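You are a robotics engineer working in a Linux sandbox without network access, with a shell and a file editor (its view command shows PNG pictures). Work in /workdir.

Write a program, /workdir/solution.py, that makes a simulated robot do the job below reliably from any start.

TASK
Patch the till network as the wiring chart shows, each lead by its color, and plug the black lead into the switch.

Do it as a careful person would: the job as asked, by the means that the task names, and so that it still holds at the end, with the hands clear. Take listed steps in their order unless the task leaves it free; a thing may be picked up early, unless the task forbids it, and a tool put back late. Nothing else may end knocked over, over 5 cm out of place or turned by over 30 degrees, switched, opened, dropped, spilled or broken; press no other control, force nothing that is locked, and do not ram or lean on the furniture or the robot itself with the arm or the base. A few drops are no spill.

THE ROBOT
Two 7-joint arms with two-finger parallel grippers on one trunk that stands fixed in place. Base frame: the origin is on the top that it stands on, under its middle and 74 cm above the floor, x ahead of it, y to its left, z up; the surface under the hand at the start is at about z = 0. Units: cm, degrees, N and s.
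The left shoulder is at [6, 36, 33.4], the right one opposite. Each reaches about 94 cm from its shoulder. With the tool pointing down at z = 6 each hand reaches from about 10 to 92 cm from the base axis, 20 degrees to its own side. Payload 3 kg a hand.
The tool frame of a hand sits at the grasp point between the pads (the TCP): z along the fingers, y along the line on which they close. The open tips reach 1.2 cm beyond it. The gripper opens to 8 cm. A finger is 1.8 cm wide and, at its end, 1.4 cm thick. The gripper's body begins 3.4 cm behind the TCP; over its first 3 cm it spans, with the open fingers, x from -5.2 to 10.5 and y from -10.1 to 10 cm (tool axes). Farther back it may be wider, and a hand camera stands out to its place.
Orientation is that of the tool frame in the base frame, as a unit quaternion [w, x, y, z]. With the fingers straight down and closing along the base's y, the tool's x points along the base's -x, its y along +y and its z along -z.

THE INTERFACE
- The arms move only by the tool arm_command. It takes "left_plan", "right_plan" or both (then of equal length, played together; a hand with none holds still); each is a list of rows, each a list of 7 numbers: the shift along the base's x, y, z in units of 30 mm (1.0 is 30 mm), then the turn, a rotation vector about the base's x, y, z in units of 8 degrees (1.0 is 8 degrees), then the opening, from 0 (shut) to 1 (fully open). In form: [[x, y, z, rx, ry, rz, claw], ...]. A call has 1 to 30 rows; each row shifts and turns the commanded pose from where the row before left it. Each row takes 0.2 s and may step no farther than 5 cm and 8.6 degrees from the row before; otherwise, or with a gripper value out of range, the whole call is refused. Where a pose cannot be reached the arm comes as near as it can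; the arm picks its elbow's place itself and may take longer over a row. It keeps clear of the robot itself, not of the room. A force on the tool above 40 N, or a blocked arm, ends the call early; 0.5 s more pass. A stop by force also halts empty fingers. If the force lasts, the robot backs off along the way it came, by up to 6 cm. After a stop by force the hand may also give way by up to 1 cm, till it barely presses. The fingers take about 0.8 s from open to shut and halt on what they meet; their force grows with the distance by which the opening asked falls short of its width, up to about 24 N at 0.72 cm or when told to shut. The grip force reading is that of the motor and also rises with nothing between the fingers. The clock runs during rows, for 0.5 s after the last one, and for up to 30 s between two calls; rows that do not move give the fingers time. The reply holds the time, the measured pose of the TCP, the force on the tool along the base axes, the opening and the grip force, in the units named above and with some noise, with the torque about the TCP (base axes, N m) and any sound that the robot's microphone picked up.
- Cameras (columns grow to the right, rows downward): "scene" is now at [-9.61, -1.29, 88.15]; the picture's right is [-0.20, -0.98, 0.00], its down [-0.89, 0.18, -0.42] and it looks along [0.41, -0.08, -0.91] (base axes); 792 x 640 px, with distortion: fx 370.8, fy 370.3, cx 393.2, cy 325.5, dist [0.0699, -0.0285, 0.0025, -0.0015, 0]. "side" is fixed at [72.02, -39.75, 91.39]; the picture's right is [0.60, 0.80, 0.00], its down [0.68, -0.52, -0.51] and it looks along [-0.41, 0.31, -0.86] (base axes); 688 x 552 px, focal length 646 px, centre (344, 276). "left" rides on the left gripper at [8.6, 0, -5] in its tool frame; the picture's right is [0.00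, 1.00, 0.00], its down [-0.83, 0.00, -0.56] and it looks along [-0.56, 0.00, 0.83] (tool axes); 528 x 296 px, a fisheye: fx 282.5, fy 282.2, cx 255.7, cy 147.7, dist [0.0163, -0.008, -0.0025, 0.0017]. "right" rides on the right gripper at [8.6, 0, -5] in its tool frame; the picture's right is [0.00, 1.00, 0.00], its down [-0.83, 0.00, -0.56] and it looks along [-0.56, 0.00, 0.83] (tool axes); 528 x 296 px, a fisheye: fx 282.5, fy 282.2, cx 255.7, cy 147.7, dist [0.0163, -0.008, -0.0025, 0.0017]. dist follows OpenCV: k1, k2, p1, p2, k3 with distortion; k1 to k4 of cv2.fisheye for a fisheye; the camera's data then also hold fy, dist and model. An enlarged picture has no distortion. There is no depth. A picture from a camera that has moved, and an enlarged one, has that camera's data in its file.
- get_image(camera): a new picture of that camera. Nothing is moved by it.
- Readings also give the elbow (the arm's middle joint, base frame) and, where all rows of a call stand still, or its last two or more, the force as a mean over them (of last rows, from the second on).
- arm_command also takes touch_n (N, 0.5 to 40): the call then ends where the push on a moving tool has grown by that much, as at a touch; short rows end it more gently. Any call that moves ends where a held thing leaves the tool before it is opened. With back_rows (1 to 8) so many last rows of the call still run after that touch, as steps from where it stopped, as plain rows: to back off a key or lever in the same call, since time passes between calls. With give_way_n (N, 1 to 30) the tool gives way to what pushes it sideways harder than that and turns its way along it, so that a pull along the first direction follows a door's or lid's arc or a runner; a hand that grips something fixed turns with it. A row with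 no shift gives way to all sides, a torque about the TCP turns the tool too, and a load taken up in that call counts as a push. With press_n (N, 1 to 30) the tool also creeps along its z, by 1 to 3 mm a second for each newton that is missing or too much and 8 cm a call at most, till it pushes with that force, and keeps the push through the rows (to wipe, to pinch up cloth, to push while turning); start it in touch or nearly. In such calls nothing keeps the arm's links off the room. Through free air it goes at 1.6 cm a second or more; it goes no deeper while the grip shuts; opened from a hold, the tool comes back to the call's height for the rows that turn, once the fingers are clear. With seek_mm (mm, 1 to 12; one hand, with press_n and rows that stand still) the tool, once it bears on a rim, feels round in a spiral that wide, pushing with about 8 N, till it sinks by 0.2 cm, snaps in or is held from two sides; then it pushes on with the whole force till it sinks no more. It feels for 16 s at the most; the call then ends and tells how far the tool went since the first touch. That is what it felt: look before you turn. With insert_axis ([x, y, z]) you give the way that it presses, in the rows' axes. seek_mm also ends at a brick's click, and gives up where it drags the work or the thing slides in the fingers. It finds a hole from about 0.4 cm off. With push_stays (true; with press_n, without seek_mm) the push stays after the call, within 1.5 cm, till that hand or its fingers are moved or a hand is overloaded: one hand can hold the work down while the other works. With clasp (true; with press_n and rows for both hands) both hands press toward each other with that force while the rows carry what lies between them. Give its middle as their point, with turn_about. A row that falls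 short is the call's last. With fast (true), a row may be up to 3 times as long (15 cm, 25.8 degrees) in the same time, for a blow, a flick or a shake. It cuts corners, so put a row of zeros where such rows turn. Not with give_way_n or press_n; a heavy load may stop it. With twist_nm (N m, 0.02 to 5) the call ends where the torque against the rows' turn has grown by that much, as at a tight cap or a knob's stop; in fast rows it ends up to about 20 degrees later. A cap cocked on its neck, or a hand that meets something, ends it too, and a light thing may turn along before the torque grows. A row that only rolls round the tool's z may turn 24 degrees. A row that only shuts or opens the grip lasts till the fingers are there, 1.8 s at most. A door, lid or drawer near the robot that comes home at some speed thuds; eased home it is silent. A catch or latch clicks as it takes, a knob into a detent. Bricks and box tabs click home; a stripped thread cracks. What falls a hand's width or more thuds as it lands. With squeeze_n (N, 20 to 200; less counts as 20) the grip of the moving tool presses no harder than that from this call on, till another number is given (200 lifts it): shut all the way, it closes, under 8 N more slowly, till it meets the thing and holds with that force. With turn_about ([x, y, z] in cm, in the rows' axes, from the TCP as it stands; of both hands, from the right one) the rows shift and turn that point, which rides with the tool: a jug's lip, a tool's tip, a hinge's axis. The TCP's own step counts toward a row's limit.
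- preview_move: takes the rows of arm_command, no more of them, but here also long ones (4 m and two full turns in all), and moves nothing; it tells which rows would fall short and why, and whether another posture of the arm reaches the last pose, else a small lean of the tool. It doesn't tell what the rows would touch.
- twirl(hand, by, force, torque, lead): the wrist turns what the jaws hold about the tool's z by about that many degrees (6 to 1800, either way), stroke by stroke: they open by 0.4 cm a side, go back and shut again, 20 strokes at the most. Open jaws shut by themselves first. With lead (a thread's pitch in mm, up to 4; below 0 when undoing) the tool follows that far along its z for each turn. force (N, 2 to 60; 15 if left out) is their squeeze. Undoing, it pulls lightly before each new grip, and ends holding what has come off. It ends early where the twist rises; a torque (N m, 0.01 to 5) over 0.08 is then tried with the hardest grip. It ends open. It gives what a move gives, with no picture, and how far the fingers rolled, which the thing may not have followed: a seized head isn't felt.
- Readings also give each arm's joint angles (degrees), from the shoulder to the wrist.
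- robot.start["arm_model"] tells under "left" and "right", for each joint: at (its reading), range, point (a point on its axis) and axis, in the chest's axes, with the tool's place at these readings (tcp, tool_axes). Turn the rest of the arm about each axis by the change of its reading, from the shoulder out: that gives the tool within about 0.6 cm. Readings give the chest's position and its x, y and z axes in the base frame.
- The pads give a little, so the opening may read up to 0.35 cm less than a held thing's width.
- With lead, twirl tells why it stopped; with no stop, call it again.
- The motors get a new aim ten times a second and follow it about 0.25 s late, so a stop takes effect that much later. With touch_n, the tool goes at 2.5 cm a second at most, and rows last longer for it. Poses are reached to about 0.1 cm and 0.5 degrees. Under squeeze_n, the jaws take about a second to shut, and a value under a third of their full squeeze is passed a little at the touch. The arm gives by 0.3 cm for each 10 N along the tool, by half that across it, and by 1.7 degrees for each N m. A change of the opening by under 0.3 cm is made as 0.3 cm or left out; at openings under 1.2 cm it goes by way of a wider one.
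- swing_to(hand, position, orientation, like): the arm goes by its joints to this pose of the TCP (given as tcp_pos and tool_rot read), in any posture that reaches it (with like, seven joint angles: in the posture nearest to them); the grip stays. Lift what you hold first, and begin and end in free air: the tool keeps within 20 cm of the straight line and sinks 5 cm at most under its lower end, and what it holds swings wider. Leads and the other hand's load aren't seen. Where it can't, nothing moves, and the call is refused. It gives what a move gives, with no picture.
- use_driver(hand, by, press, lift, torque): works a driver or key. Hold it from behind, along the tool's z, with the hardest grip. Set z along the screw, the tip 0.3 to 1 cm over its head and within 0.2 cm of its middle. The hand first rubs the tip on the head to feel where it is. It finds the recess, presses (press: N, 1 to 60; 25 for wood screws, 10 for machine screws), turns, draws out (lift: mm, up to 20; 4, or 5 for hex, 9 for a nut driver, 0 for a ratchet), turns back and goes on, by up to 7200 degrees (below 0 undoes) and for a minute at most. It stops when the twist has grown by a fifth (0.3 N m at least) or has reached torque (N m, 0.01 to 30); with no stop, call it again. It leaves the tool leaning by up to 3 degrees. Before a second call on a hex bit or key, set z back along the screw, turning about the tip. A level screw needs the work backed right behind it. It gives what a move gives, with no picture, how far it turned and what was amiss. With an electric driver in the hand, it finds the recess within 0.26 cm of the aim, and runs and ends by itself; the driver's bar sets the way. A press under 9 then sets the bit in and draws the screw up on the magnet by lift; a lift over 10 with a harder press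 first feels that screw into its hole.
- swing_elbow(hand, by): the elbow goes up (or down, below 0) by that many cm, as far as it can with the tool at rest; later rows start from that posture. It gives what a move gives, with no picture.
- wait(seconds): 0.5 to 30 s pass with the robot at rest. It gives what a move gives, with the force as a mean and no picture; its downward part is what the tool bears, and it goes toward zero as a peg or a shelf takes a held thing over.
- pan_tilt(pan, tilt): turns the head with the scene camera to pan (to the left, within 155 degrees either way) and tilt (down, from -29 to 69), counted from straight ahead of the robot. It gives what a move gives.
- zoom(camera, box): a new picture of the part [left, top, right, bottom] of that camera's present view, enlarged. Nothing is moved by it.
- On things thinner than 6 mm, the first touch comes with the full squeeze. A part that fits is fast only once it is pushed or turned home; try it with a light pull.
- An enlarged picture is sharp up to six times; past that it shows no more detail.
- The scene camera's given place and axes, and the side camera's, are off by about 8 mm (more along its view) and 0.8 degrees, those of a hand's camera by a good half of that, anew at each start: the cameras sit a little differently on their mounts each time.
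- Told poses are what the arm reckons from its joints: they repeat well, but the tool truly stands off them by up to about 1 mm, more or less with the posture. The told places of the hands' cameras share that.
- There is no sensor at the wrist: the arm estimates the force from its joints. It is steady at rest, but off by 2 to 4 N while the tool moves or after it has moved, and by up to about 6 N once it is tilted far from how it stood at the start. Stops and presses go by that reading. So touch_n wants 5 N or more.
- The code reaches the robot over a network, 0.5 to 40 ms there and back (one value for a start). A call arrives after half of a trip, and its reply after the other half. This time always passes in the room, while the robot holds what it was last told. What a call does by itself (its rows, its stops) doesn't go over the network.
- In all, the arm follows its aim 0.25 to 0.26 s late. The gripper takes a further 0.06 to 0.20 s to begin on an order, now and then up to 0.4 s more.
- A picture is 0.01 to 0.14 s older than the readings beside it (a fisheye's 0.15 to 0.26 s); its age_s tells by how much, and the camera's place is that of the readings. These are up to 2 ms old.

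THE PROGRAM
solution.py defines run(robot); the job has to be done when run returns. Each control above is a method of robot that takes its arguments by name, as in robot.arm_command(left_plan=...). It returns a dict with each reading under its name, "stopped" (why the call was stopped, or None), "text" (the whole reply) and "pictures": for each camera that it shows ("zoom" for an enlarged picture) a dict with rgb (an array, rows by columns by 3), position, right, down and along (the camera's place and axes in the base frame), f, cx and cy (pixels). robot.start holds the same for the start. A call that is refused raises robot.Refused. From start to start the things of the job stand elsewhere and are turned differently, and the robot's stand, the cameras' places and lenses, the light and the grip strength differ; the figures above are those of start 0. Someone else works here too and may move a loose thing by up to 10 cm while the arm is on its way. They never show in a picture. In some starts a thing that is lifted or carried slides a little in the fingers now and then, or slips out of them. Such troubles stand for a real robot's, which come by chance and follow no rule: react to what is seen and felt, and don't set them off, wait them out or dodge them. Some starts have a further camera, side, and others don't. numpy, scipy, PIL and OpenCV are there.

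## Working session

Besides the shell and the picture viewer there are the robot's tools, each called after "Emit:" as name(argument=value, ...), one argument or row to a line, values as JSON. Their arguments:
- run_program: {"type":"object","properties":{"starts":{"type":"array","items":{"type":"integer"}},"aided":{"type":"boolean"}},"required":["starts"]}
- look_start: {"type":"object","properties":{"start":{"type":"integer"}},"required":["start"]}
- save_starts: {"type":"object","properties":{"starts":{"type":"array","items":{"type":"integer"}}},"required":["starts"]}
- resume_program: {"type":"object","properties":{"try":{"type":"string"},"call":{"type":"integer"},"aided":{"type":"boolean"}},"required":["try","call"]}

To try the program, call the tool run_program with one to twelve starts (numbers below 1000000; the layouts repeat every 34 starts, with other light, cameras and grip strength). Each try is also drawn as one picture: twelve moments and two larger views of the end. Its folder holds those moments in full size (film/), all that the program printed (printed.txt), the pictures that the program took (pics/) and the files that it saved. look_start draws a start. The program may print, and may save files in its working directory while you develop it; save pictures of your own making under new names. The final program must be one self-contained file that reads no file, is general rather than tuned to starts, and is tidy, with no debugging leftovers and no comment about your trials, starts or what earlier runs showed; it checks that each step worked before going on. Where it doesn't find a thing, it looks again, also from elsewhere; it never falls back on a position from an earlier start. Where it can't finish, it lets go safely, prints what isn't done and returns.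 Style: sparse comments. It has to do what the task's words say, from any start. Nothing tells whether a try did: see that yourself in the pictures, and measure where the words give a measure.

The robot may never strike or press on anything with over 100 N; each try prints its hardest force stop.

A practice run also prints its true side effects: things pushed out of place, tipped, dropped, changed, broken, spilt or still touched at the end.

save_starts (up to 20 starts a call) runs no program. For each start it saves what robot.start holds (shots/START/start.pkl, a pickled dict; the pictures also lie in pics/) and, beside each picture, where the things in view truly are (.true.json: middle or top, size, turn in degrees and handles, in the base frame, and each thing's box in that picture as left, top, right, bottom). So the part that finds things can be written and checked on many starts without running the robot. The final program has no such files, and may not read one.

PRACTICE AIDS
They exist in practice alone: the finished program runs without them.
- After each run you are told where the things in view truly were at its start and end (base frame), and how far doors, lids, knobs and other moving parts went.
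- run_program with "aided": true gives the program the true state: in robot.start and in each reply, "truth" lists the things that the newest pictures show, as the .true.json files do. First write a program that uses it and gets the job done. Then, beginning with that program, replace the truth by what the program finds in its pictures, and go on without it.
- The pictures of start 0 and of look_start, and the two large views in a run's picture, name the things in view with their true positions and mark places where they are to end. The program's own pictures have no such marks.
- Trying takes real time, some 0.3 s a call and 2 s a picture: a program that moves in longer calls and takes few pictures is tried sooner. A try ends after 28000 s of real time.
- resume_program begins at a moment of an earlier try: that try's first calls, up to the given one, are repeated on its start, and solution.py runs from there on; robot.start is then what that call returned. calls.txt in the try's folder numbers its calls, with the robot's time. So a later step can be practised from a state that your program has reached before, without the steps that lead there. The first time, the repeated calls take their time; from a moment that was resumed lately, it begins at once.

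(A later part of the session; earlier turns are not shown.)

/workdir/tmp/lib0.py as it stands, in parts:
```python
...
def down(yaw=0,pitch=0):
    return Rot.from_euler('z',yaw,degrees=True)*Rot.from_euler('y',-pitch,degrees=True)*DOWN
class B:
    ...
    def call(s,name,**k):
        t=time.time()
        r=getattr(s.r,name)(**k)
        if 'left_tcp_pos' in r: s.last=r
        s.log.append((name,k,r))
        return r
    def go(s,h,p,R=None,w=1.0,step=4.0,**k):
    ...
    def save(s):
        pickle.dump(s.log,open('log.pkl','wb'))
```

```bash
cd /workdir; ls runs/003_start0 runs/003_start0/pics; head -c 3500 runs/003_start0/printed.txt; cat runs/003_start0/calls.txt | head -40
```

```text
runs/003_start0:
calls.txt
film
film.png
log.pkl
pics
printed.txt
solution.py

runs/003_start0/pics:
000_left.json
000_left.png
000_right.json
000_right.png
000_scene.json
000_scene.png
000_side.json
000_side.png
001_zoom.json
001_zoom.png
002_zoom.json
002_zoom.png
003_zoom.json
003_zoom.png
004_zoom.json
004_zoom.png
007_left.json
007_left.png
008_zoom.json
008_zoom.png
009_zoom.json
009_zoom.png
011_left.json
011_left.png
012_zoom.json
012_zoom.png
015_left.json
015_left.png
016_zoom.json
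016_zoom.png
018_left.json
018_left.png
019_zoom.json
019_zoom.png
021_left.json
021_left.png
022_zoom.json
022_zoom.png
025_left.json
025_left.png
026_zoom.json
026_zoom.png
029_left.json
029_left.png
030_zoom.json
030_zoom.png
034_right.json
034_right.png
035_zoom.json
035_zoom.png
4.06 times; it has an f, cx and cy of its own {'position': array([-9.62, -1.29, 88.15]), 'right': array([-0.1995, -0.9799,  0.    ]), 'down': array([-0.888 ,  0.1807, -0.4229]), 'along': array([ 0.4144, -0.0844, -0.9062]), 'f': 1503.8, 'cx': 448.3, 'cy': 822.7, 'age_s': 0.026, 'rgb': (639, 792, 3)}
{'position': array([-9.61, -1.29, 88.15]), 'right': array([-0.1994, -0.9799,  0.    ]), 'down': array([-0.888 ,  0.1807, -0.4229]), 'along': array([ 0.4144, -0.0844, -0.9062]), 'f': 2233.3, 'cx': 796.8, 'cy': 454.7, 'age_s': 0.052, 'rgb': (639, 792, 3)}
go left [38 10 30] err [-0.04  0.07 -0.04] [ 0.   -0.23  0.  ] None [30.6, -21.7, 8.3, 146.4, 3.6, 55.0, 36.3] [1.5, -0.5, 0.3] 8.0 1.8
time_s: 1.8
left_tcp_pos: [37.96, 10.07, 29.96]
left_tool_rot: [0.002, 0.0, 1.0, 0.0]
left_contact_force: [1.5, -0.5, 0.3]
left_torque: [0.18, 0.29, -0.02]
left_gripper_width: 8.0
left_grasp_force: 0.0
left_joint angles: [30.6, -21.7, 8.3, 146.4, 3.6, 55.0, 36.3]
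left_elbow: [1.8, 37.1, 65.81]
right_tcp_pos: [49.2, -48.69, 28.71]
right_tool_rot: [0.0, -0.001, 1.0, 0.0]
right_contact_force: [0.6, 0.4, 0.2]
right_torque: [-0.09, 0.09, 0.01]
right_gripper_width: 8.0
right_grasp_force: 0.0
right_joint angles: [-17.6, -13.5, 1.2, 140.7, 0.3, 52.8, -16.7]
right_elbow: [6.69, -36.01, 66.09]
left joints allow a turn about the tool's z of: [290.0, -120.0]
chest position: [-0.01, -0.0, 33.4]
chest axes: [[1.0, 0.0, 0.0], [0.0, 1.0, 0.0], [0.0, 0.0, 1.0]]
head pan, tilt: [-11.5, 65.0] []
go left [38 10 14] err [ 0.07 -0.08  0.1 ] [0. 0. 0.] None [29.0, -1.1, 10.3, 153.8, 0.4, 27.3, 38.8] [0.6, 0.6, 0.9] 8.0 3.2
taken
{'position': array([29.53,  9.82, 19.27]), 'right': array([-7.e-04,  1.e+00, -2.e-04]), 'down': array([8.267e-01, 6.000e-04, 5.626e-01]), 'along': array([ 5.626e-01,  3.000e-04, -8.267e-01]), 'f': 511.6, 'cx': 244.5, 'cy': 263.2, 'age_s': 0.221, 'rgb': (528, 528, 3)}
{'position': array([29.53,  9.82, 19.27]), 'right': array([-7.e-04,  1.e+00, -3.e-04]), 'down': array([8.266e-01, 7.000e-04, 5.627e-01]), 'along': array([ 5.627e-01,  3.000e-04, -8.267e-01]), 'f': 167.5, 'cx': 246.0, 'cy': 263.4, 'age_s': 0.218, 'rgb': (528, 528, 3)}
go left [34 10 12] err [ 0.    0.01 -0.05] [-0.2   0.29 -0.16] None [22.7, -1.1, 15.5, 159.4, -83.5, 14.5, 118.8] [0.6, -1.1, 0.4] 8.0 4.7
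go left [ 34 -14  12] err [-0.07 -0.02  0.06] [ 0.34 -0.07  0.07] None [37.8, 24.0, 26.1, 124.7, -61.2, 37.4, 112.4] [-0.7, 0.3, 0.2] 8.0 6.8
go left [ 34 -22  12] err [ 0.05 -0.03 -0.01] [0.31 0.04 0.19] None [43.5, 34.2, 26.5, 108.7, -58.2, 45.2, 109.3] [-0.1, -0.3, 0.0] 8.0 7.9
go left [34.  21.9  8. ] err [-0.01  0.01 -0.03] [-0.57  0.    0.34] None [-5.8, -0.8, 33.9, 171.0, 6.0, 9.4, 22.4] [-0.8, -1.2, -0.5] 8.0 11.0
go left [32.5 21.9  8. ] err [ 0.   -0.03  0.02] [ 0.13  0.22 -0.24] None [-7.2, -2.9, 38.7, 172.9, 10.9, 9.8, 86.4] [-0.1, 0.1, 0.2] 8.0 13.4
go left [32.5 21.9  8. ] err [0.03 0.09 0.04] [-0.07 -0.32 -0.24] None [-7.3, -2.9, 38.6, 173.2, 10.8, 8.9, 86.4] [0.4, -0.5, -0.7] 0.0 14.8
go right [ 34 -40  28] err [ 0.08 -0.03  0.06] [0.   0.   0.11] None [-12.4, -47.8, 4.5, 167.6, 3.8, 60.1, -11.3] [-0.3, 1.6, 0.6] 8.0 18.7
go right [ 32 -37   8] err [-0.04  0.06 -0.02] [-0.11  0.    0.  ] None [-65.5, -50.0, 94.6, 172.0, 87.8, 49.8, -55.1] [-0.3, 1.1, -1.1] 8.0 20.9
24.1832537651062
1 0.1 s zoom
2 0.1 s zoom
3 0.2 s zoom
4 0.2 s zoom
5 1.8 s arm_command
6 3.2 s arm_command
7 3.2 s get_image
8 3.2 s zoom
9 3.3 s zoom
10 4.7 s arm_command
11 4.7 s get_image
12 4.7 s zoom
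13 6.8 s arm_command
14 6.9 s get_image
15 6.9 s zoom
16 7.9 s arm_command
17 7.9 s get_image
18 7.9 s zoom
19 11.0 s arm_command
20 11.1 s get_image
21 11.1 s zoom
22 13.4 s arm_command
23 13.5 s get_image
24 13.5 s zoom
25 14.8 s arm_command
26 16.3 s wait
27 16.3 s get_image
28 16.4 s zoom
29 18.7 s arm_command
30 20.9 s arm_command
31 20.9 s get_image
32 20.9 s zoom
```

```bash
cd /workdir; cat > tmp/tile.py <<'E'
import sys, cv2, numpy as np
# usage: tile.py out cols cellw files...
out=sys.argv[1]; cols=int(sys.argv[2]); w=int(sys.argv[3]); ims=[]
for f in sys.argv[4:]:
    im=cv2.imread(f); im=cv2.resize(im,(w,int(im.shape[0]*w/im.shape[1])),interpolation=cv2.INTER_AREA if w<im.shape[1] else cv2.INTER_CUBIC)
    cv2.putText(im,f.split('/')[-1][:-4],(4,16),0,0.5,(0,0,255),1); ims.append(im)
rows=[]
for i in range(0,len(ims),cols):
    g=ims[i:i+cols]; h=max(x.shape[0] for x in g)
    r=np.zeros((h,w*cols,3),np.uint8)
    for j,x in enumerate(g): r[:x.shape[0],j*w:(j+1)*w]=x
    rows.append(r)
cv2.imwrite(out,np.vstack(rows))
E
P=runs/003_start0/pics; python3 tmp/tile.py tmp/a.png 2 792 $P/00[1-4]_zoom.png;  python3 tmp/tile.py tmp/b.png 3 528 $P/007_left.png $P/011_left.png $P/015_left.png $P/008_zoom.png $P/012_zoom.png $P/016_zoom.png  $P/009_zoom.png $P/018_left.png $P/019_zoom.png; python3 tmp/tile.py tmp/c.png 4 480 $P/021_left.png $P/025_left.png $P/029_left.png $P/034_right.png $P/022_zoom.png $P/026_zoom.png $P/030_zoom.png $P/035_zoom.png
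```

```text
(no output)
```

View /workdir/tmp/a.png

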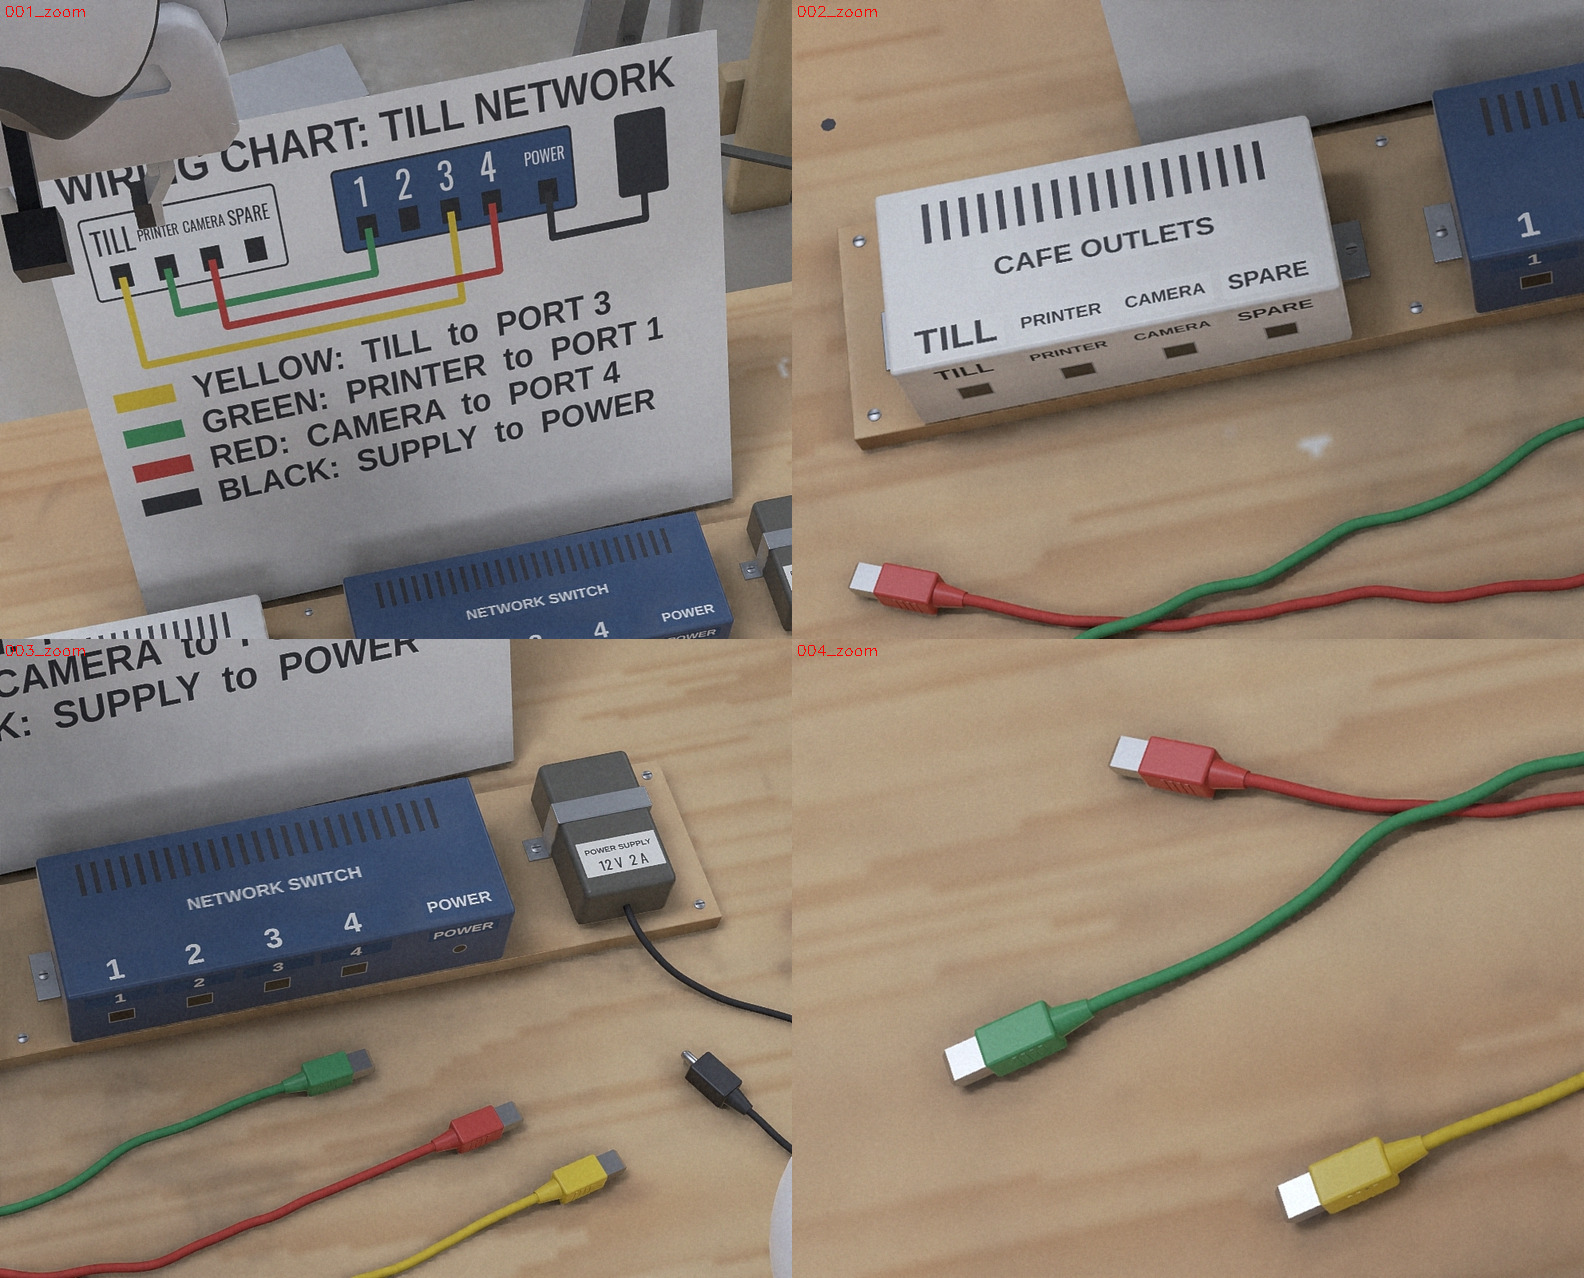

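View /workdir/tmp/b.png

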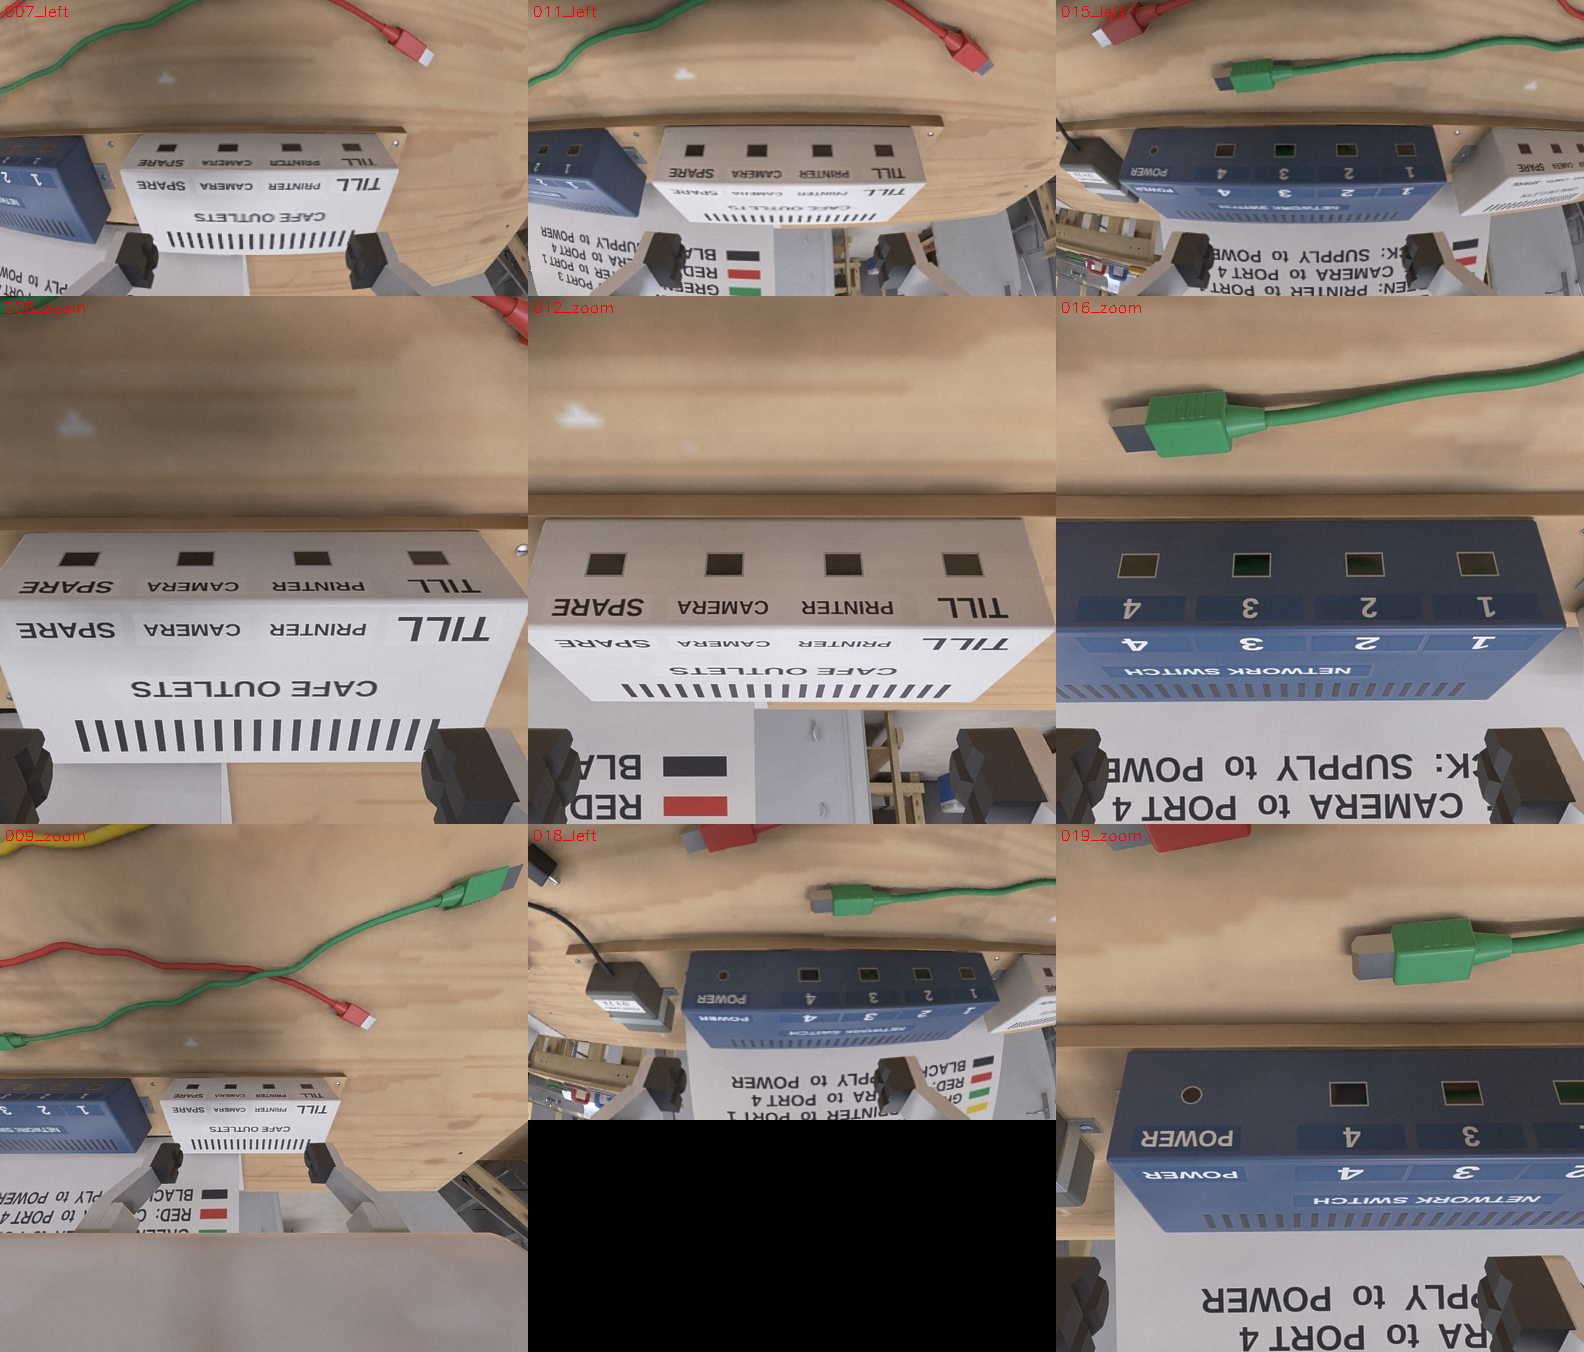

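View /workdir/tmp/c.png

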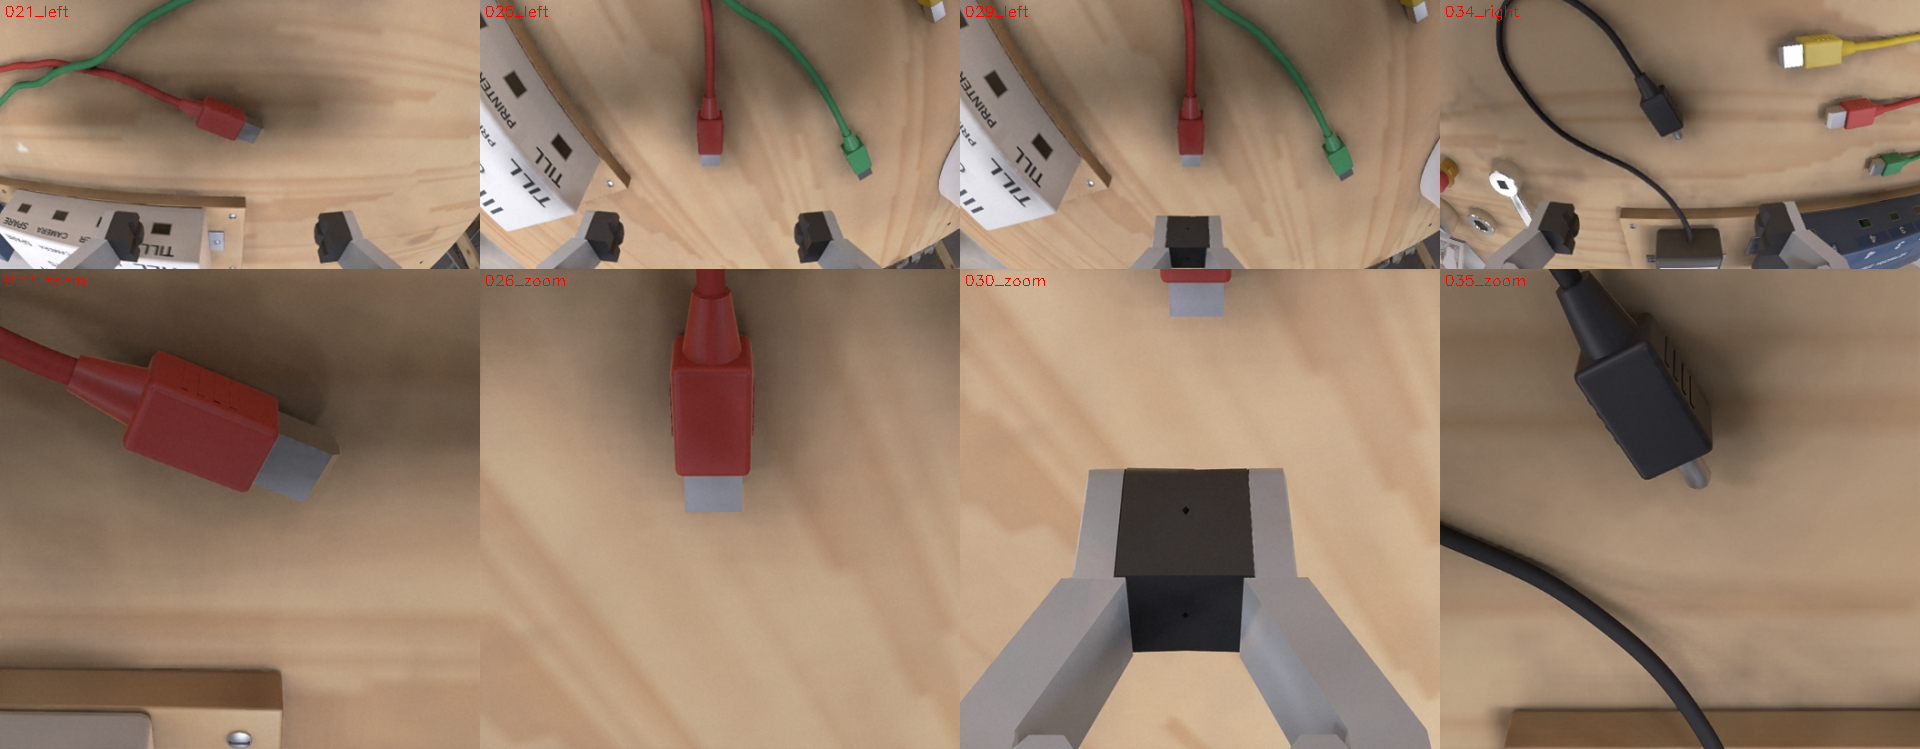

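```bash
cd /workdir; cat > tmp/tri.py <<'E'
import json, numpy as np
def cam(f):
    j=json.load(open(f)); return j
def ray(j,u,v):
    d=np.array(j['right'])*(u-j['cx'])/j['f']+np.array(j['down'])*(v-j['cy'])/j['f']+np.array(j['along'])
    return np.array(j['position']),d/np.linalg.norm(d)
def tri(obs):
    A=0;b=0
    for j,u,v in obs:
        o,d=ray(j,u,v); M=np.eye(3)-np.outer(d,d); A=A+M; b=b+M@o
    X=np.linalg.solve(A,b)
    return np.round(X,2)
def plane(j,u,v,ax,val):
    o,d=ray(j,u,v); return np.round(o+d*(val-o[ax])/d[ax],2)
if __name__=='__main__':
    P='runs/003_start0/pics/'
    a=cam(P+'008_zoom.json'); b=cam(P+'012_zoom.json'); c=cam(P+'016_zoom.json'); d=cam(P+'019_zoom.json'); s=cam(P+'002_zoom.json')
    for n,(p,q) in dict(spare=((79,559-296),(605-528,564-296)),cam=((196,559-296),(724-528,564-296)),pr=((312,559-296),(843-528,564-296)),till=((427,559-296),(962-528,564-296))).items():
        print(n,tri([(a,*p),(b,*q)]))
    print('p4',tri([(c,1138-1056,565-296),(d,1349-1056,1093-824)]),'p3',tri([(c,1251-1056,565-296),(d,1461-1056,1092-824)]))
    X=tri([(c,1138-1056,565-296),(d,1349-1056,1093-824)])[0]
    for n,(u,v) in dict(top=(1300,627),bot=(1300,520),board=(1300,494),p1=(1478,563),p2=(1365,564),p3=(1251,565)).items(): print(n,plane(c,u-1056,v-296,0,X))
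    print('pw',plane(d,1191-1056,1095-824,0,X))
E
python3 tmp/tri.py
```

```text
spare [40.2   3.72  3.58]
cam [40.21  8.06  3.57]
pr [40.21 12.38  3.56]
till [40.2  16.68  3.55]
p4 [ 40.95 -20.22   3.39] p3 [ 41.03 -15.94   3.33]
top [ 40.95 -14.08   5.91]
bot [ 40.95 -14.07   1.29]
board [ 4.095e+01 -1.406e+01 -2.000e-02]
p1 [40.95 -7.28  3.29]
p2 [ 40.95 -11.6    3.33]
p3 [ 40.95 -15.93   3.37]
pw [ 40.95 -26.19   3.49]
```

```bash
cd /workdir; cat tmp/lib0.py > solution.py; cat >> solution.py <<'E'
def run(robot):
    b=B(robot)
    t=time.time()
    def zoom(h,cx=256,cy=148,s=264): return b.call('zoom',camera=h,box=[cx-s/2,cy-s/2,cx+s/2,cy+s/2])
    b.go('left',[38,12,22],down())
    b.go('right',[38,-30,32],down(90,0))
    b.go('right',[38,-14,27],down(90,56))
    zoom('right'); zoom('right',s=120)
    b.go('left',[38,12,22],down(90,0)); zoom('right'); zoom('right',s=120)
    b.go('left',[38,12,22],down(90,0),w=0.35); b.call('wait',seconds=1); zoom('right'); zoom('right',s=120)
    b.go('left',[38,12,22],down(90,0),w=0.0); b.call('wait',seconds=1); zoom('right',s=120)
    r=b.call('preview_move',left_plan=[[-8,2,-6,0,0,0,1]]); print(r.keys()); print(r['text'])
    r=b.call('preview_move',left_plan=[[1,0,0,0,0,0,1]]); print(r['text'])
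    b.go('right',[38,-30,32],down(90,0))
    b.go('right',[40,-48,30],down(0,0))
    # board views, left
    for p,yaw,pit in [([36,10,12],0,20),([37,10,8],0,10),([36,14,11],-25,15),([36,6,11],25,15),([37,10,15],0,0),([34,10,9],0,35),
                      ([36,-16,12],0,20),([37,-12,8],0,10),([37,-22,8],0,10),([36,-13,11],-25,15),([36,-20,11],25,15),([37,-16,16],0,0),([34,-16,9],0,35)]:
        b.go('left',p,down(yaw,pit)); b.call('wait',seconds=0.5); zoom('left',s=290)
    b.go('left',[40,20,25],down(0,0))
    b.go('left',[45,45,30],down(0,0))
    for p,yaw,pit in [([36,-16,12],0,20),([37,-12,8],0,10),([37,-22,8],0,10),([36,-13,11],-25,15),([36,-20,11],25,15),([37,-16,16],0,0),([34,-16,9],0,35),
                      ([36,10,12],0,20),([37,10,8],0,10),([36,14,11],-25,15),([36,6,11],25,15),([37,10,15],0,0),([34,10,9],0,35)]:
        b.go('right',p,down(yaw,pit)); b.call('wait',seconds=0.5); zoom('right',s=290)
    # plug close-ups
    c=np.array([32.5,21.9,0.7])
    for yaw,pit,d in [(66,0,10),(20,15,9),(-24,15,9),(-70,15,9),(-114,15,9)]:
        R=down(yaw,pit)
        al=R.apply([-0.7,0,0.714]); p=c-al*(d+4)-R.apply([8.6,0,-5])
        p[2]=max(p[2],4.5)
        b.go('right',[p[0],p[1],12],R)
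        b.go('right',p,R); 
        cp=p+R.apply([8.6,0,-5]); q=R.inv().apply(c-cp); ang=np.arctan2(q@[-0.83,0,-0.56],q@[-0.56,0,0.83])
        zoom('right',256,148+282*ang,100)
        b.go('right',[p[0],p[1],12],R)
    print(time.time()-t)
    b.save()
E
```

```text
(no output)
```

Emit:
run_program(
  starts=[0],
)

```text
start 0: the program ran to its end; ended at 115 s after 119 calls; force stops 0; side effects: none; picture: runs/004_start0/film.png
truly, at the start (base frame, cm): yellow patch lead middle [21.3, -5.8, 0.3]; yellow plug middle [16.1, 17.5, 0.7], turned 12.0 degrees; yellow plug middle [26.3, -29.2, 0.7], turned -168.0 degrees; green patch lead middle [30.0, 5.2, 0.5]; green plug middle [23.3, 28.1, 0.7], turned 14.0 degrees; green plug middle [35.1, -18.1, 0.7], turned -174.0 degrees; red patch lead middle [28.3, -1.2, 0.3]; red plug middle [32.5, 21.9, 0.7], turned -24.0 degrees; red plug middle [30.3, -24.9, 0.7], turned -169.0 degrees; black power lead middle [30.1, -41.8, 0.6]; black plug middle [30.6, -37.1, 0.7], turned -62.0 degrees; chrome spout nut middle [43.6, -58.0, 0.6], turned -90.0 degrees; faucet lever middle [38.6, -50.2, 0.8], turned 0.0 degrees; wiring chart middle [61.6, -11.8, 13.3], turned -88.0 degrees; red valve cartridge middle [35.8, -58.0, 2.7], turned -70.0 degrees; chrome valve cover middle [43.6, -65.5, 1.6], turned -90.0 degrees
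truly, at the end (base frame, cm): yellow patch lead middle [21.3, -5.8, 0.3]; yellow plug middle [16.1, 17.5, 0.7], turned 12.0 degrees; yellow plug middle [26.3, -29.2, 0.7], turned -168.0 degrees; green patch lead middle [30.0, 5.2, 0.5]; green plug middle [23.3, 28.1, 0.7], turned 14.0 degrees; green plug middle [35.1, -18.1, 0.7], turned -174.0 degrees; red patch lead middle [28.3, -1.2, 0.3]; red plug middle [32.5, 21.9, 0.7], turned -24.0 degrees; red plug middle [30.3, -24.9, 0.7], turned -169.0 degrees; black power lead middle [30.1, -41.8, 0.6]; black plug middle [30.6, -37.1, 0.7], turned -62.0 degrees
, -33.2, 119.4, 123.8, 41.1, 46.6, 28.3] [-1.2, 1.1, -2.4] 8.0 91.4
go right [34 10  9] err [0.07 0.03 0.03] [ 0.11 -0.17  0.03] None [-51.6, -46.2, 122.7, 137.3, 17.8, 8.6, 65.5] [0.2, 0.2, -5.2] 8.0 94.6
go right [32.01 20.8  12.  ] err [-0.   -0.03 -0.06] [-0.1  -0.06 -0.24] None [-87.3, -33.4, 151.2, 109.9, 22.9, 42.5, -15.1] [-1.3, 0.3, -1.2] 8.0 98.2
go right [32.01 20.8   5.7 ] err [ 0.02 -0.    0.  ] [0.   0.   0.01] None [-82.2, -43.6, 146.3, 107.6, 36.5, 40.0, -23.5] [0.3, 1.0, 0.6] 8.0 99.1
go right [32.01 20.8  12.  ] err [-0.03  0.07  0.02] [-0.1  -0.06  0.08] None [-75.6, -38.4, 138.1, 108.8, 35.0, 46.3, -22.5] [-0.2, 1.0, -1.1] 8.0 100.3
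go right [31.   21.36 12.  ] err [ 0.04 -0.04  0.09] [-0.04 -0.05 -0.27] None [-61.0, -42.7, 128.7, 116.1, 39.1, 31.3, 25.7] [0.0, 0.5, -0.4] 8.0 102.2
go right [31.   21.36  4.71] err [ 0.03  0.06 -0.03] [ 0.38 -0.22  0.37] None [-67.6, -49.9, 137.6, 113.1, 46.1, 24.8, 21.5] [-1.2, 0.1, -1.8] 8.0 103.1
go right [31.   21.36 12.  ] err [-0.08 -0.02  0.03] [-0.08  0.06 -0.04] None [-60.3, -43.4, 128.0, 115.9, 40.2, 31.9, 24.9] [-0.8, 0.9, -1.6] 8.0 104.1
go right [31.05 22.55 12.  ] err [-0.05  0.   -0.06] [ 0.12  0.29 -0.32] None [-81.4, -36.5, 148.7, 106.9, 5.0, 42.7, 92.8] [0.4, 1.0, -1.3] 8.0 106.7
go right [31.05 22.55  4.71] err [0.08 0.03 0.09] [ 0.06 -0.16  0.26] None [-77.1, -47.9, 144.5, 104.9, 17.8, 37.3, 85.9] [-0.7, 1.5, -0.2] 8.0 107.7
go right [31.05 22.55 12.  ] err [-0.02 -0.1  -0.01] [-0.09 -0.03 -0.13] None [-80.6, -36.7, 147.9, 107.0, 5.1, 42.7, 92.6] [-1.3, 0.9, -2.7] 8.0 109.1
go right [31.96 23.4  12.  ] err [-0.63 -0.65 -0.08] [-0.21  0.14 30.72] None [-92.6, -35.7, 160.3, 102.3, -3.7, 49.0, 112.5] [-1.5, 0.1, -1.1] 8.0 110.6
go right [31.96 23.4   4.71] err [-0.35 -0.37  4.5 ] [-0.28  0.17 19.05] None [-88.8, -41.6, 155.1, 98.4, 4.6, 51.2, 118.6] [-0.7, 1.0, -0.1] 8.0 111.6
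go right [31.96 23.4  12.  ] err [-0.36 -0.37 -2.77] [-0.3   0.18 19.16] None [-88.8, -41.6, 155.1, 98.5, 4.5, 51.2, 118.5] [-0.8, 1.4, 0.1] 8.0 112.4
go right [33.15 23.35 12.  ] err [-1.54 -0.32 -2.77] [-0.22  0.29 63.16] None [-88.8, -41.6, 155.1, 98.5, 4.5, 51.2, 118.5] [-0.6, 1.3, 0.1] 8.0 113.1
go right [33.15 23.35  4.71] err [-1.54 -0.32  4.52] [-0.22  0.29 63.16] None [-88.8, -41.6, 155.1, 98.5, 4.5, 51.2, 118.5] [-0.8, 1.3, 0.2] 8.0 113.8
go right [33.15 23.35 12.  ] err [-1.54 -0.32 -2.77] [-0.22  0.29 63.16] None [-88.8, -41.6, 155.1, 98.5, 4.5, 51.2, 118.5] [-0.5, 0.9, 0.1] 8.0 114.6
88.73699188232422
```

```bash
cd /workdir; head -c 5500 runs/004_start0/printed.txt; ls runs/004_start0/pics | grep zoom.png | tr '\n' ' '; P=runs/004_start0/pics; F=($P/*zoom.png); python3 tmp/tile.py tmp/a.png 4 480 ${F[@]:0:7} ${F[@]:33:5}
```

```text
go left [38 12 22] err [-0.08  0.05 -0.02] [ 0.   -0.23  0.  ] None [29.8, -15.6, 7.5, 154.2, 3.0, 41.2, 34.8] [1.3, -0.3, 0.7] 8.0 1.8
go right [ 38 -30  32] err [ 0.    0.04 -0.06] [-0.16 -0.16  0.32] None [10.2, -40.5, 0.6, 157.7, 0.1, 62.6, -79.8] [-0.3, 1.2, -1.0] 8.0 4.7
go right [ 38 -14  27] err [ 0.04  0.01 -0.05] [-0.01  0.18  0.  ] None [45.8, -28.5, -27.3, 163.2, 67.6, 43.1, -123.0] [-0.9, -0.8, -3.3] 8.0 6.9
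go left [38 12 22] err [0.   0.01 0.08] [ 0.16  0.16 -0.16] None [11.5, -16.9, 26.4, 153.5, 11.0, 42.5, 118.7] [-1.5, -1.1, -0.2] 8.0 9.9
go left [38 12 22] err [-0.01 -0.02 -0.05] [-0.32 -0.32  0.32] None [11.7, -17.0, 26.4, 154.0, 11.3, 41.4, 118.9] [-0.9, -1.0, 0.7] 2.77 11.2
go left [38 12 22] err [ 0.   -0.02 -0.06] [-0.16  0.16 -0.16] None [11.7, -16.8, 26.2, 153.7, 11.3, 42.0, 118.3] [-1.0, -0.9, 0.8] 0.0 14.1
dict_keys(['stopped', 'text', 'left hand would fall short', 'pictures'])
left hand would fall short: row 1 (row 1: joint 4 at its end (1 is at the shoulder); short by 9.9 cm and 0.0 degrees; another posture of the arm reaches the last pose)
every row is in reach
go right [ 38 -30  32] err [ 0.05 -0.04  0.11] [-0.08 -0.08 -0.4 ] None [10.6, -40.4, 0.0, 157.3, -0.1, 63.0, -78.9] [0.2, 2.6, 0.5] 8.0 18.0
go right [ 40 -48  30] err [ 0.01 -0.02 -0.09] [ 0.23 -0.11 -0.11] None [-21.3, -31.4, 1.7, 154.5, 1.3, 56.9, -20.4] [-0.7, 1.7, -0.3] 8.0 20.9
go left [36 10 12] err [-0.06  0.05  0.02] [ 0.13 -0.17 -0.09] None [-0.3, 0.6, 35.5, 158.3, -69.6, 12.6, 102.4] [-0.9, -0.4, 0.4] 8.0 23.9
go left [37 10  8] err [-0.02 -0.01 -0.05] [0.   0.02 0.  ] None [-2.9, 12.7, 34.7, 153.7, -60.3, 14.1, 89.2] [-0.3, -0.7, 0.7] 8.0 25.9
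go left [36 14 11] err [0.07 0.02 0.02] [-0.22 -0.15 -0.2 ] None [-10.0, 2.0, 33.4, 162.9, -65.2, 0.5, 63.1] [-0.8, -1.2, -1.6] 8.0 28.3
go left [36  6 11] err [-0.06 -0.02 -0.02] [-0.06 -0.09  0.4 ] None [4.0, 7.8, 39.7, 150.9, -49.2, 25.4, 113.8] [-0.8, -0.6, -0.9] 8.0 31.3
go left [37 10 15] err [0.   0.03 0.04] [ 0.    0.11 -0.23] None [-1.3, -5.4, 42.6, 155.3, 7.5, 29.0, 34.4] [0.0, -1.1, -1.3] 8.0 33.7
go left [34 10  9] err [ 0.    0.   -0.08] [ 0.14  0.2  -0.07] None [-50.1, -37.0, 111.2, 168.7, -5.4, -17.5, 75.3] [-0.1, -0.5, 0.8] 8.0 36.8
go left [ 36 -16  12] err [-0.06 -0.04  0.07] [ 0.32 -0.04  0.17] None [-77.4, -31.5, 140.3, 122.9, 1.6, 24.6, 67.2] [-0.5, -0.2, -1.2] 8.0 39.8
go left [ 37 -12   8] err [ 0.04 -0.04  0.02] [-0.34 -0.21 -0.03] None [-89.7, -30.8, 150.0, 125.8, 14.9, 22.8, 50.9] [0.0, -0.9, 0.5] 8.0 41.8
go left [ 37 -22   8] err [ 0.02  0.06 -0.03] [0.45 0.36 0.15] None [-83.7, -44.7, 144.7, 104.5, 25.4, 36.4, 49.8] [-0.1, 0.4, -0.2] 8.0 44.0
go left [ 36 -13  11] err [-0.15 -0.04  0.04] [-0.12 -0.4  -0.4 ] None [-81.2, -27.8, 144.0, 130.2, 20.4, 16.1, 23.2] [0.2, -1.1, 0.4] 8.0 46.5
go left [ 36 -20  11] err [ 0.1   0.04 -0.01] [-0.46  0.18  0.23] None [-70.8, -46.0, 131.4, 107.2, 26.9, 43.1, 75.3] [-1.3, -1.1, 0.4] 8.0 49.5
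go left [ 37 -16  16] err [-0.05 -0.05 -0.01] [ 0.   -0.34 -0.34] None [-80.9, -29.8, 137.9, 113.9, 27.0, 46.3, 41.3] [-1.0, -1.5, -0.1] 8.0 51.9
go left [ 34 -16   9] err [ 0.01 -0.06  0.  ] [-0.03 -0.02  0.11] None [-55.5, -49.4, 125.1, 126.2, 13.7, 15.6, 70.3] [-0.7, -0.6, 0.6] 8.0 54.5
go left [40 20 25] err [-0.01  0.02 -0.07] [-0.23  0.   -0.23] None [-8.1, -28.0, 34.5, 155.6, 20.6, 49.7, 9.4] [-1.7, -1.2, 0.3] 8.0 58.1
go left [45 45 30] err [0.06 0.06 0.09] [ 0.11 -0.11  0.23] None [-25.3, -24.1, 11.9, 147.9, 5.7, 55.8, -17.4] [-0.4, -1.2, -0.6] 8.0 60.2
go right [ 36 -16  12] err [-0.03  0.06 -0.07] [-0.13 -0.04  0.09] None [-40.7, -14.6, 94.1, 169.5, 40.8, -2.9, 14.0] [0.0, 0.7, -1.7] 8.0 63.1
go right [ 37 -12   8] err [ 0.01 -0.02  0.06] [-0.12 -0.21  0.1 ] None [-79.5, -15.8, 130.5, 158.9, 40.7, 5.8, 12.4] [0.2, 1.8, -2.4] 8.0 65.3
go right [ 37 -22   8] err [0.03 0.01 0.08] [-0.02 -0.33  0.23] None [-97.8, -7.3, 136.6, 168.4, 41.7, -2.2, -2.6] [-0.4, 0.6, -1.7] 8.0 67.7
go right [ 36 -13  11] err [ 0.01 -0.01 -0.07] [-0.12 -0.4  -0.4 ] None [-43.9, -29.6, 101.6, 160.2, 49.5, 18.0, 37.2] [-1.4, 1.3, -2.2] 8.0 70.2
go right [ 36 -20  11] err [-0.03 -0.05 -0.06] [-0.32  0.1   0.24] None [-15.3, -1.9, 60.0, 168.9, 63.0, -4.0, -43.6] [-0.3, 1.4, -2.6] 8.0 73.2
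go right [ 37 -16  16] err [0.06 0.05 0.05] [ 0.    0.23 -0.11] None [-28.9, -25.0, 69.0, 158.9, 40.3, 37.9, 4.4] [-0.6, 1.4, -0.6] 8.0 75.7
go right [ 34 -16   9] err [-0.03 -0.01  0.04] [ 0.29 -0.28 -0.15] None [-78.4, -23.6, 141.5, 173.6, 34.9, -32.1, 34.7] [0.0, 3.1, -2.4] 8.0 78.4
go right [36 10 12] err [ 0.02  0.06 -0.12] [-0.34 -0.17 -0.06] None [-53.4, -42.7, 118.3, 131.2, 42.9, 25.6, 35.5] [0.6, 1.0, -3.0] 8.0 81.4
go right [37 10  8] err [-0.01  0.05  0.09] [ 0.24  0.24 -0.09] None [-66.8, -41.2, 128.2, 126.2, 47.8, 30.5, 27.6] [-0.1, 1.6, -0.9] 8.0 83.4
go right [36 14 11] err [ 0.06  0.03 -0.02] [-0.04  0.04 -0.3 ] None [-57.3, -51.0, 117.7, 117.9, 43.8, 43.7, 61.7] [-0.7, 1.6, -2.0] 8.0 86.0
go right [36  6 11] err [0.04 0.   0.03] [ 0.15 -0.26 -0.06] None [-65.9, -27.9, 129.2, 139.3, 45.5, 15.1, 0.5] [1.7, 0.5, -0.7] 8.0 89.0
go right [37 10 15] err [-0.04 -0.04 -0.05] [-0.11  0.11  0.11] None [-64.5, -33.2, 119.4, 123.8, 41.1, 46.6, 28.3] [-1.2, 1.1, -2.4] 8.0 91.4
go right [34 10  9] err [0.07 0.03 0.03] [ 0.11 -0.17  0.03] None [-51.6, -46.2, 122.7, 137.3, 17.8, 8.6, 65.5] [0.2, 0.2, -5.2] 8.0 94.6
go right [32.01 20.8  12.  ] err [-0.   -0.03 -0.06] [-0.1  -0.06 -0.24] None [-87.3, -33.4, 151.2, 109.9, 22.9, 42.5, -15.1] [-1005_zoom.png 006_zoom.png 008_zoom.png 009_zoom.png 013_zoom.png 014_zoom.png 017_zoom.png 026_zoom.png 029_zoom.png 033_zoom.png 036_zoom.png 040_zoom.png 043_zoom.png 047_zoom.png 050_zoom.png 054_zoom.png 057_zoom.png 061_zoom.png 064_zoom.png 068_zoom.png 074_zoom.png 077_zoom.png 081_zoom.png 084_zoom.png 088_zoom.png 091_zoom.png 095_zoom.png 098_zoom.png 102_zoom.png 105_zoom.png 109_zoom.png 112_zoom.png 116_zoom.png 119_zoom.png 124_zoom.png 129_zoom.png 133_zoom.png 138_zoom.png 
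```

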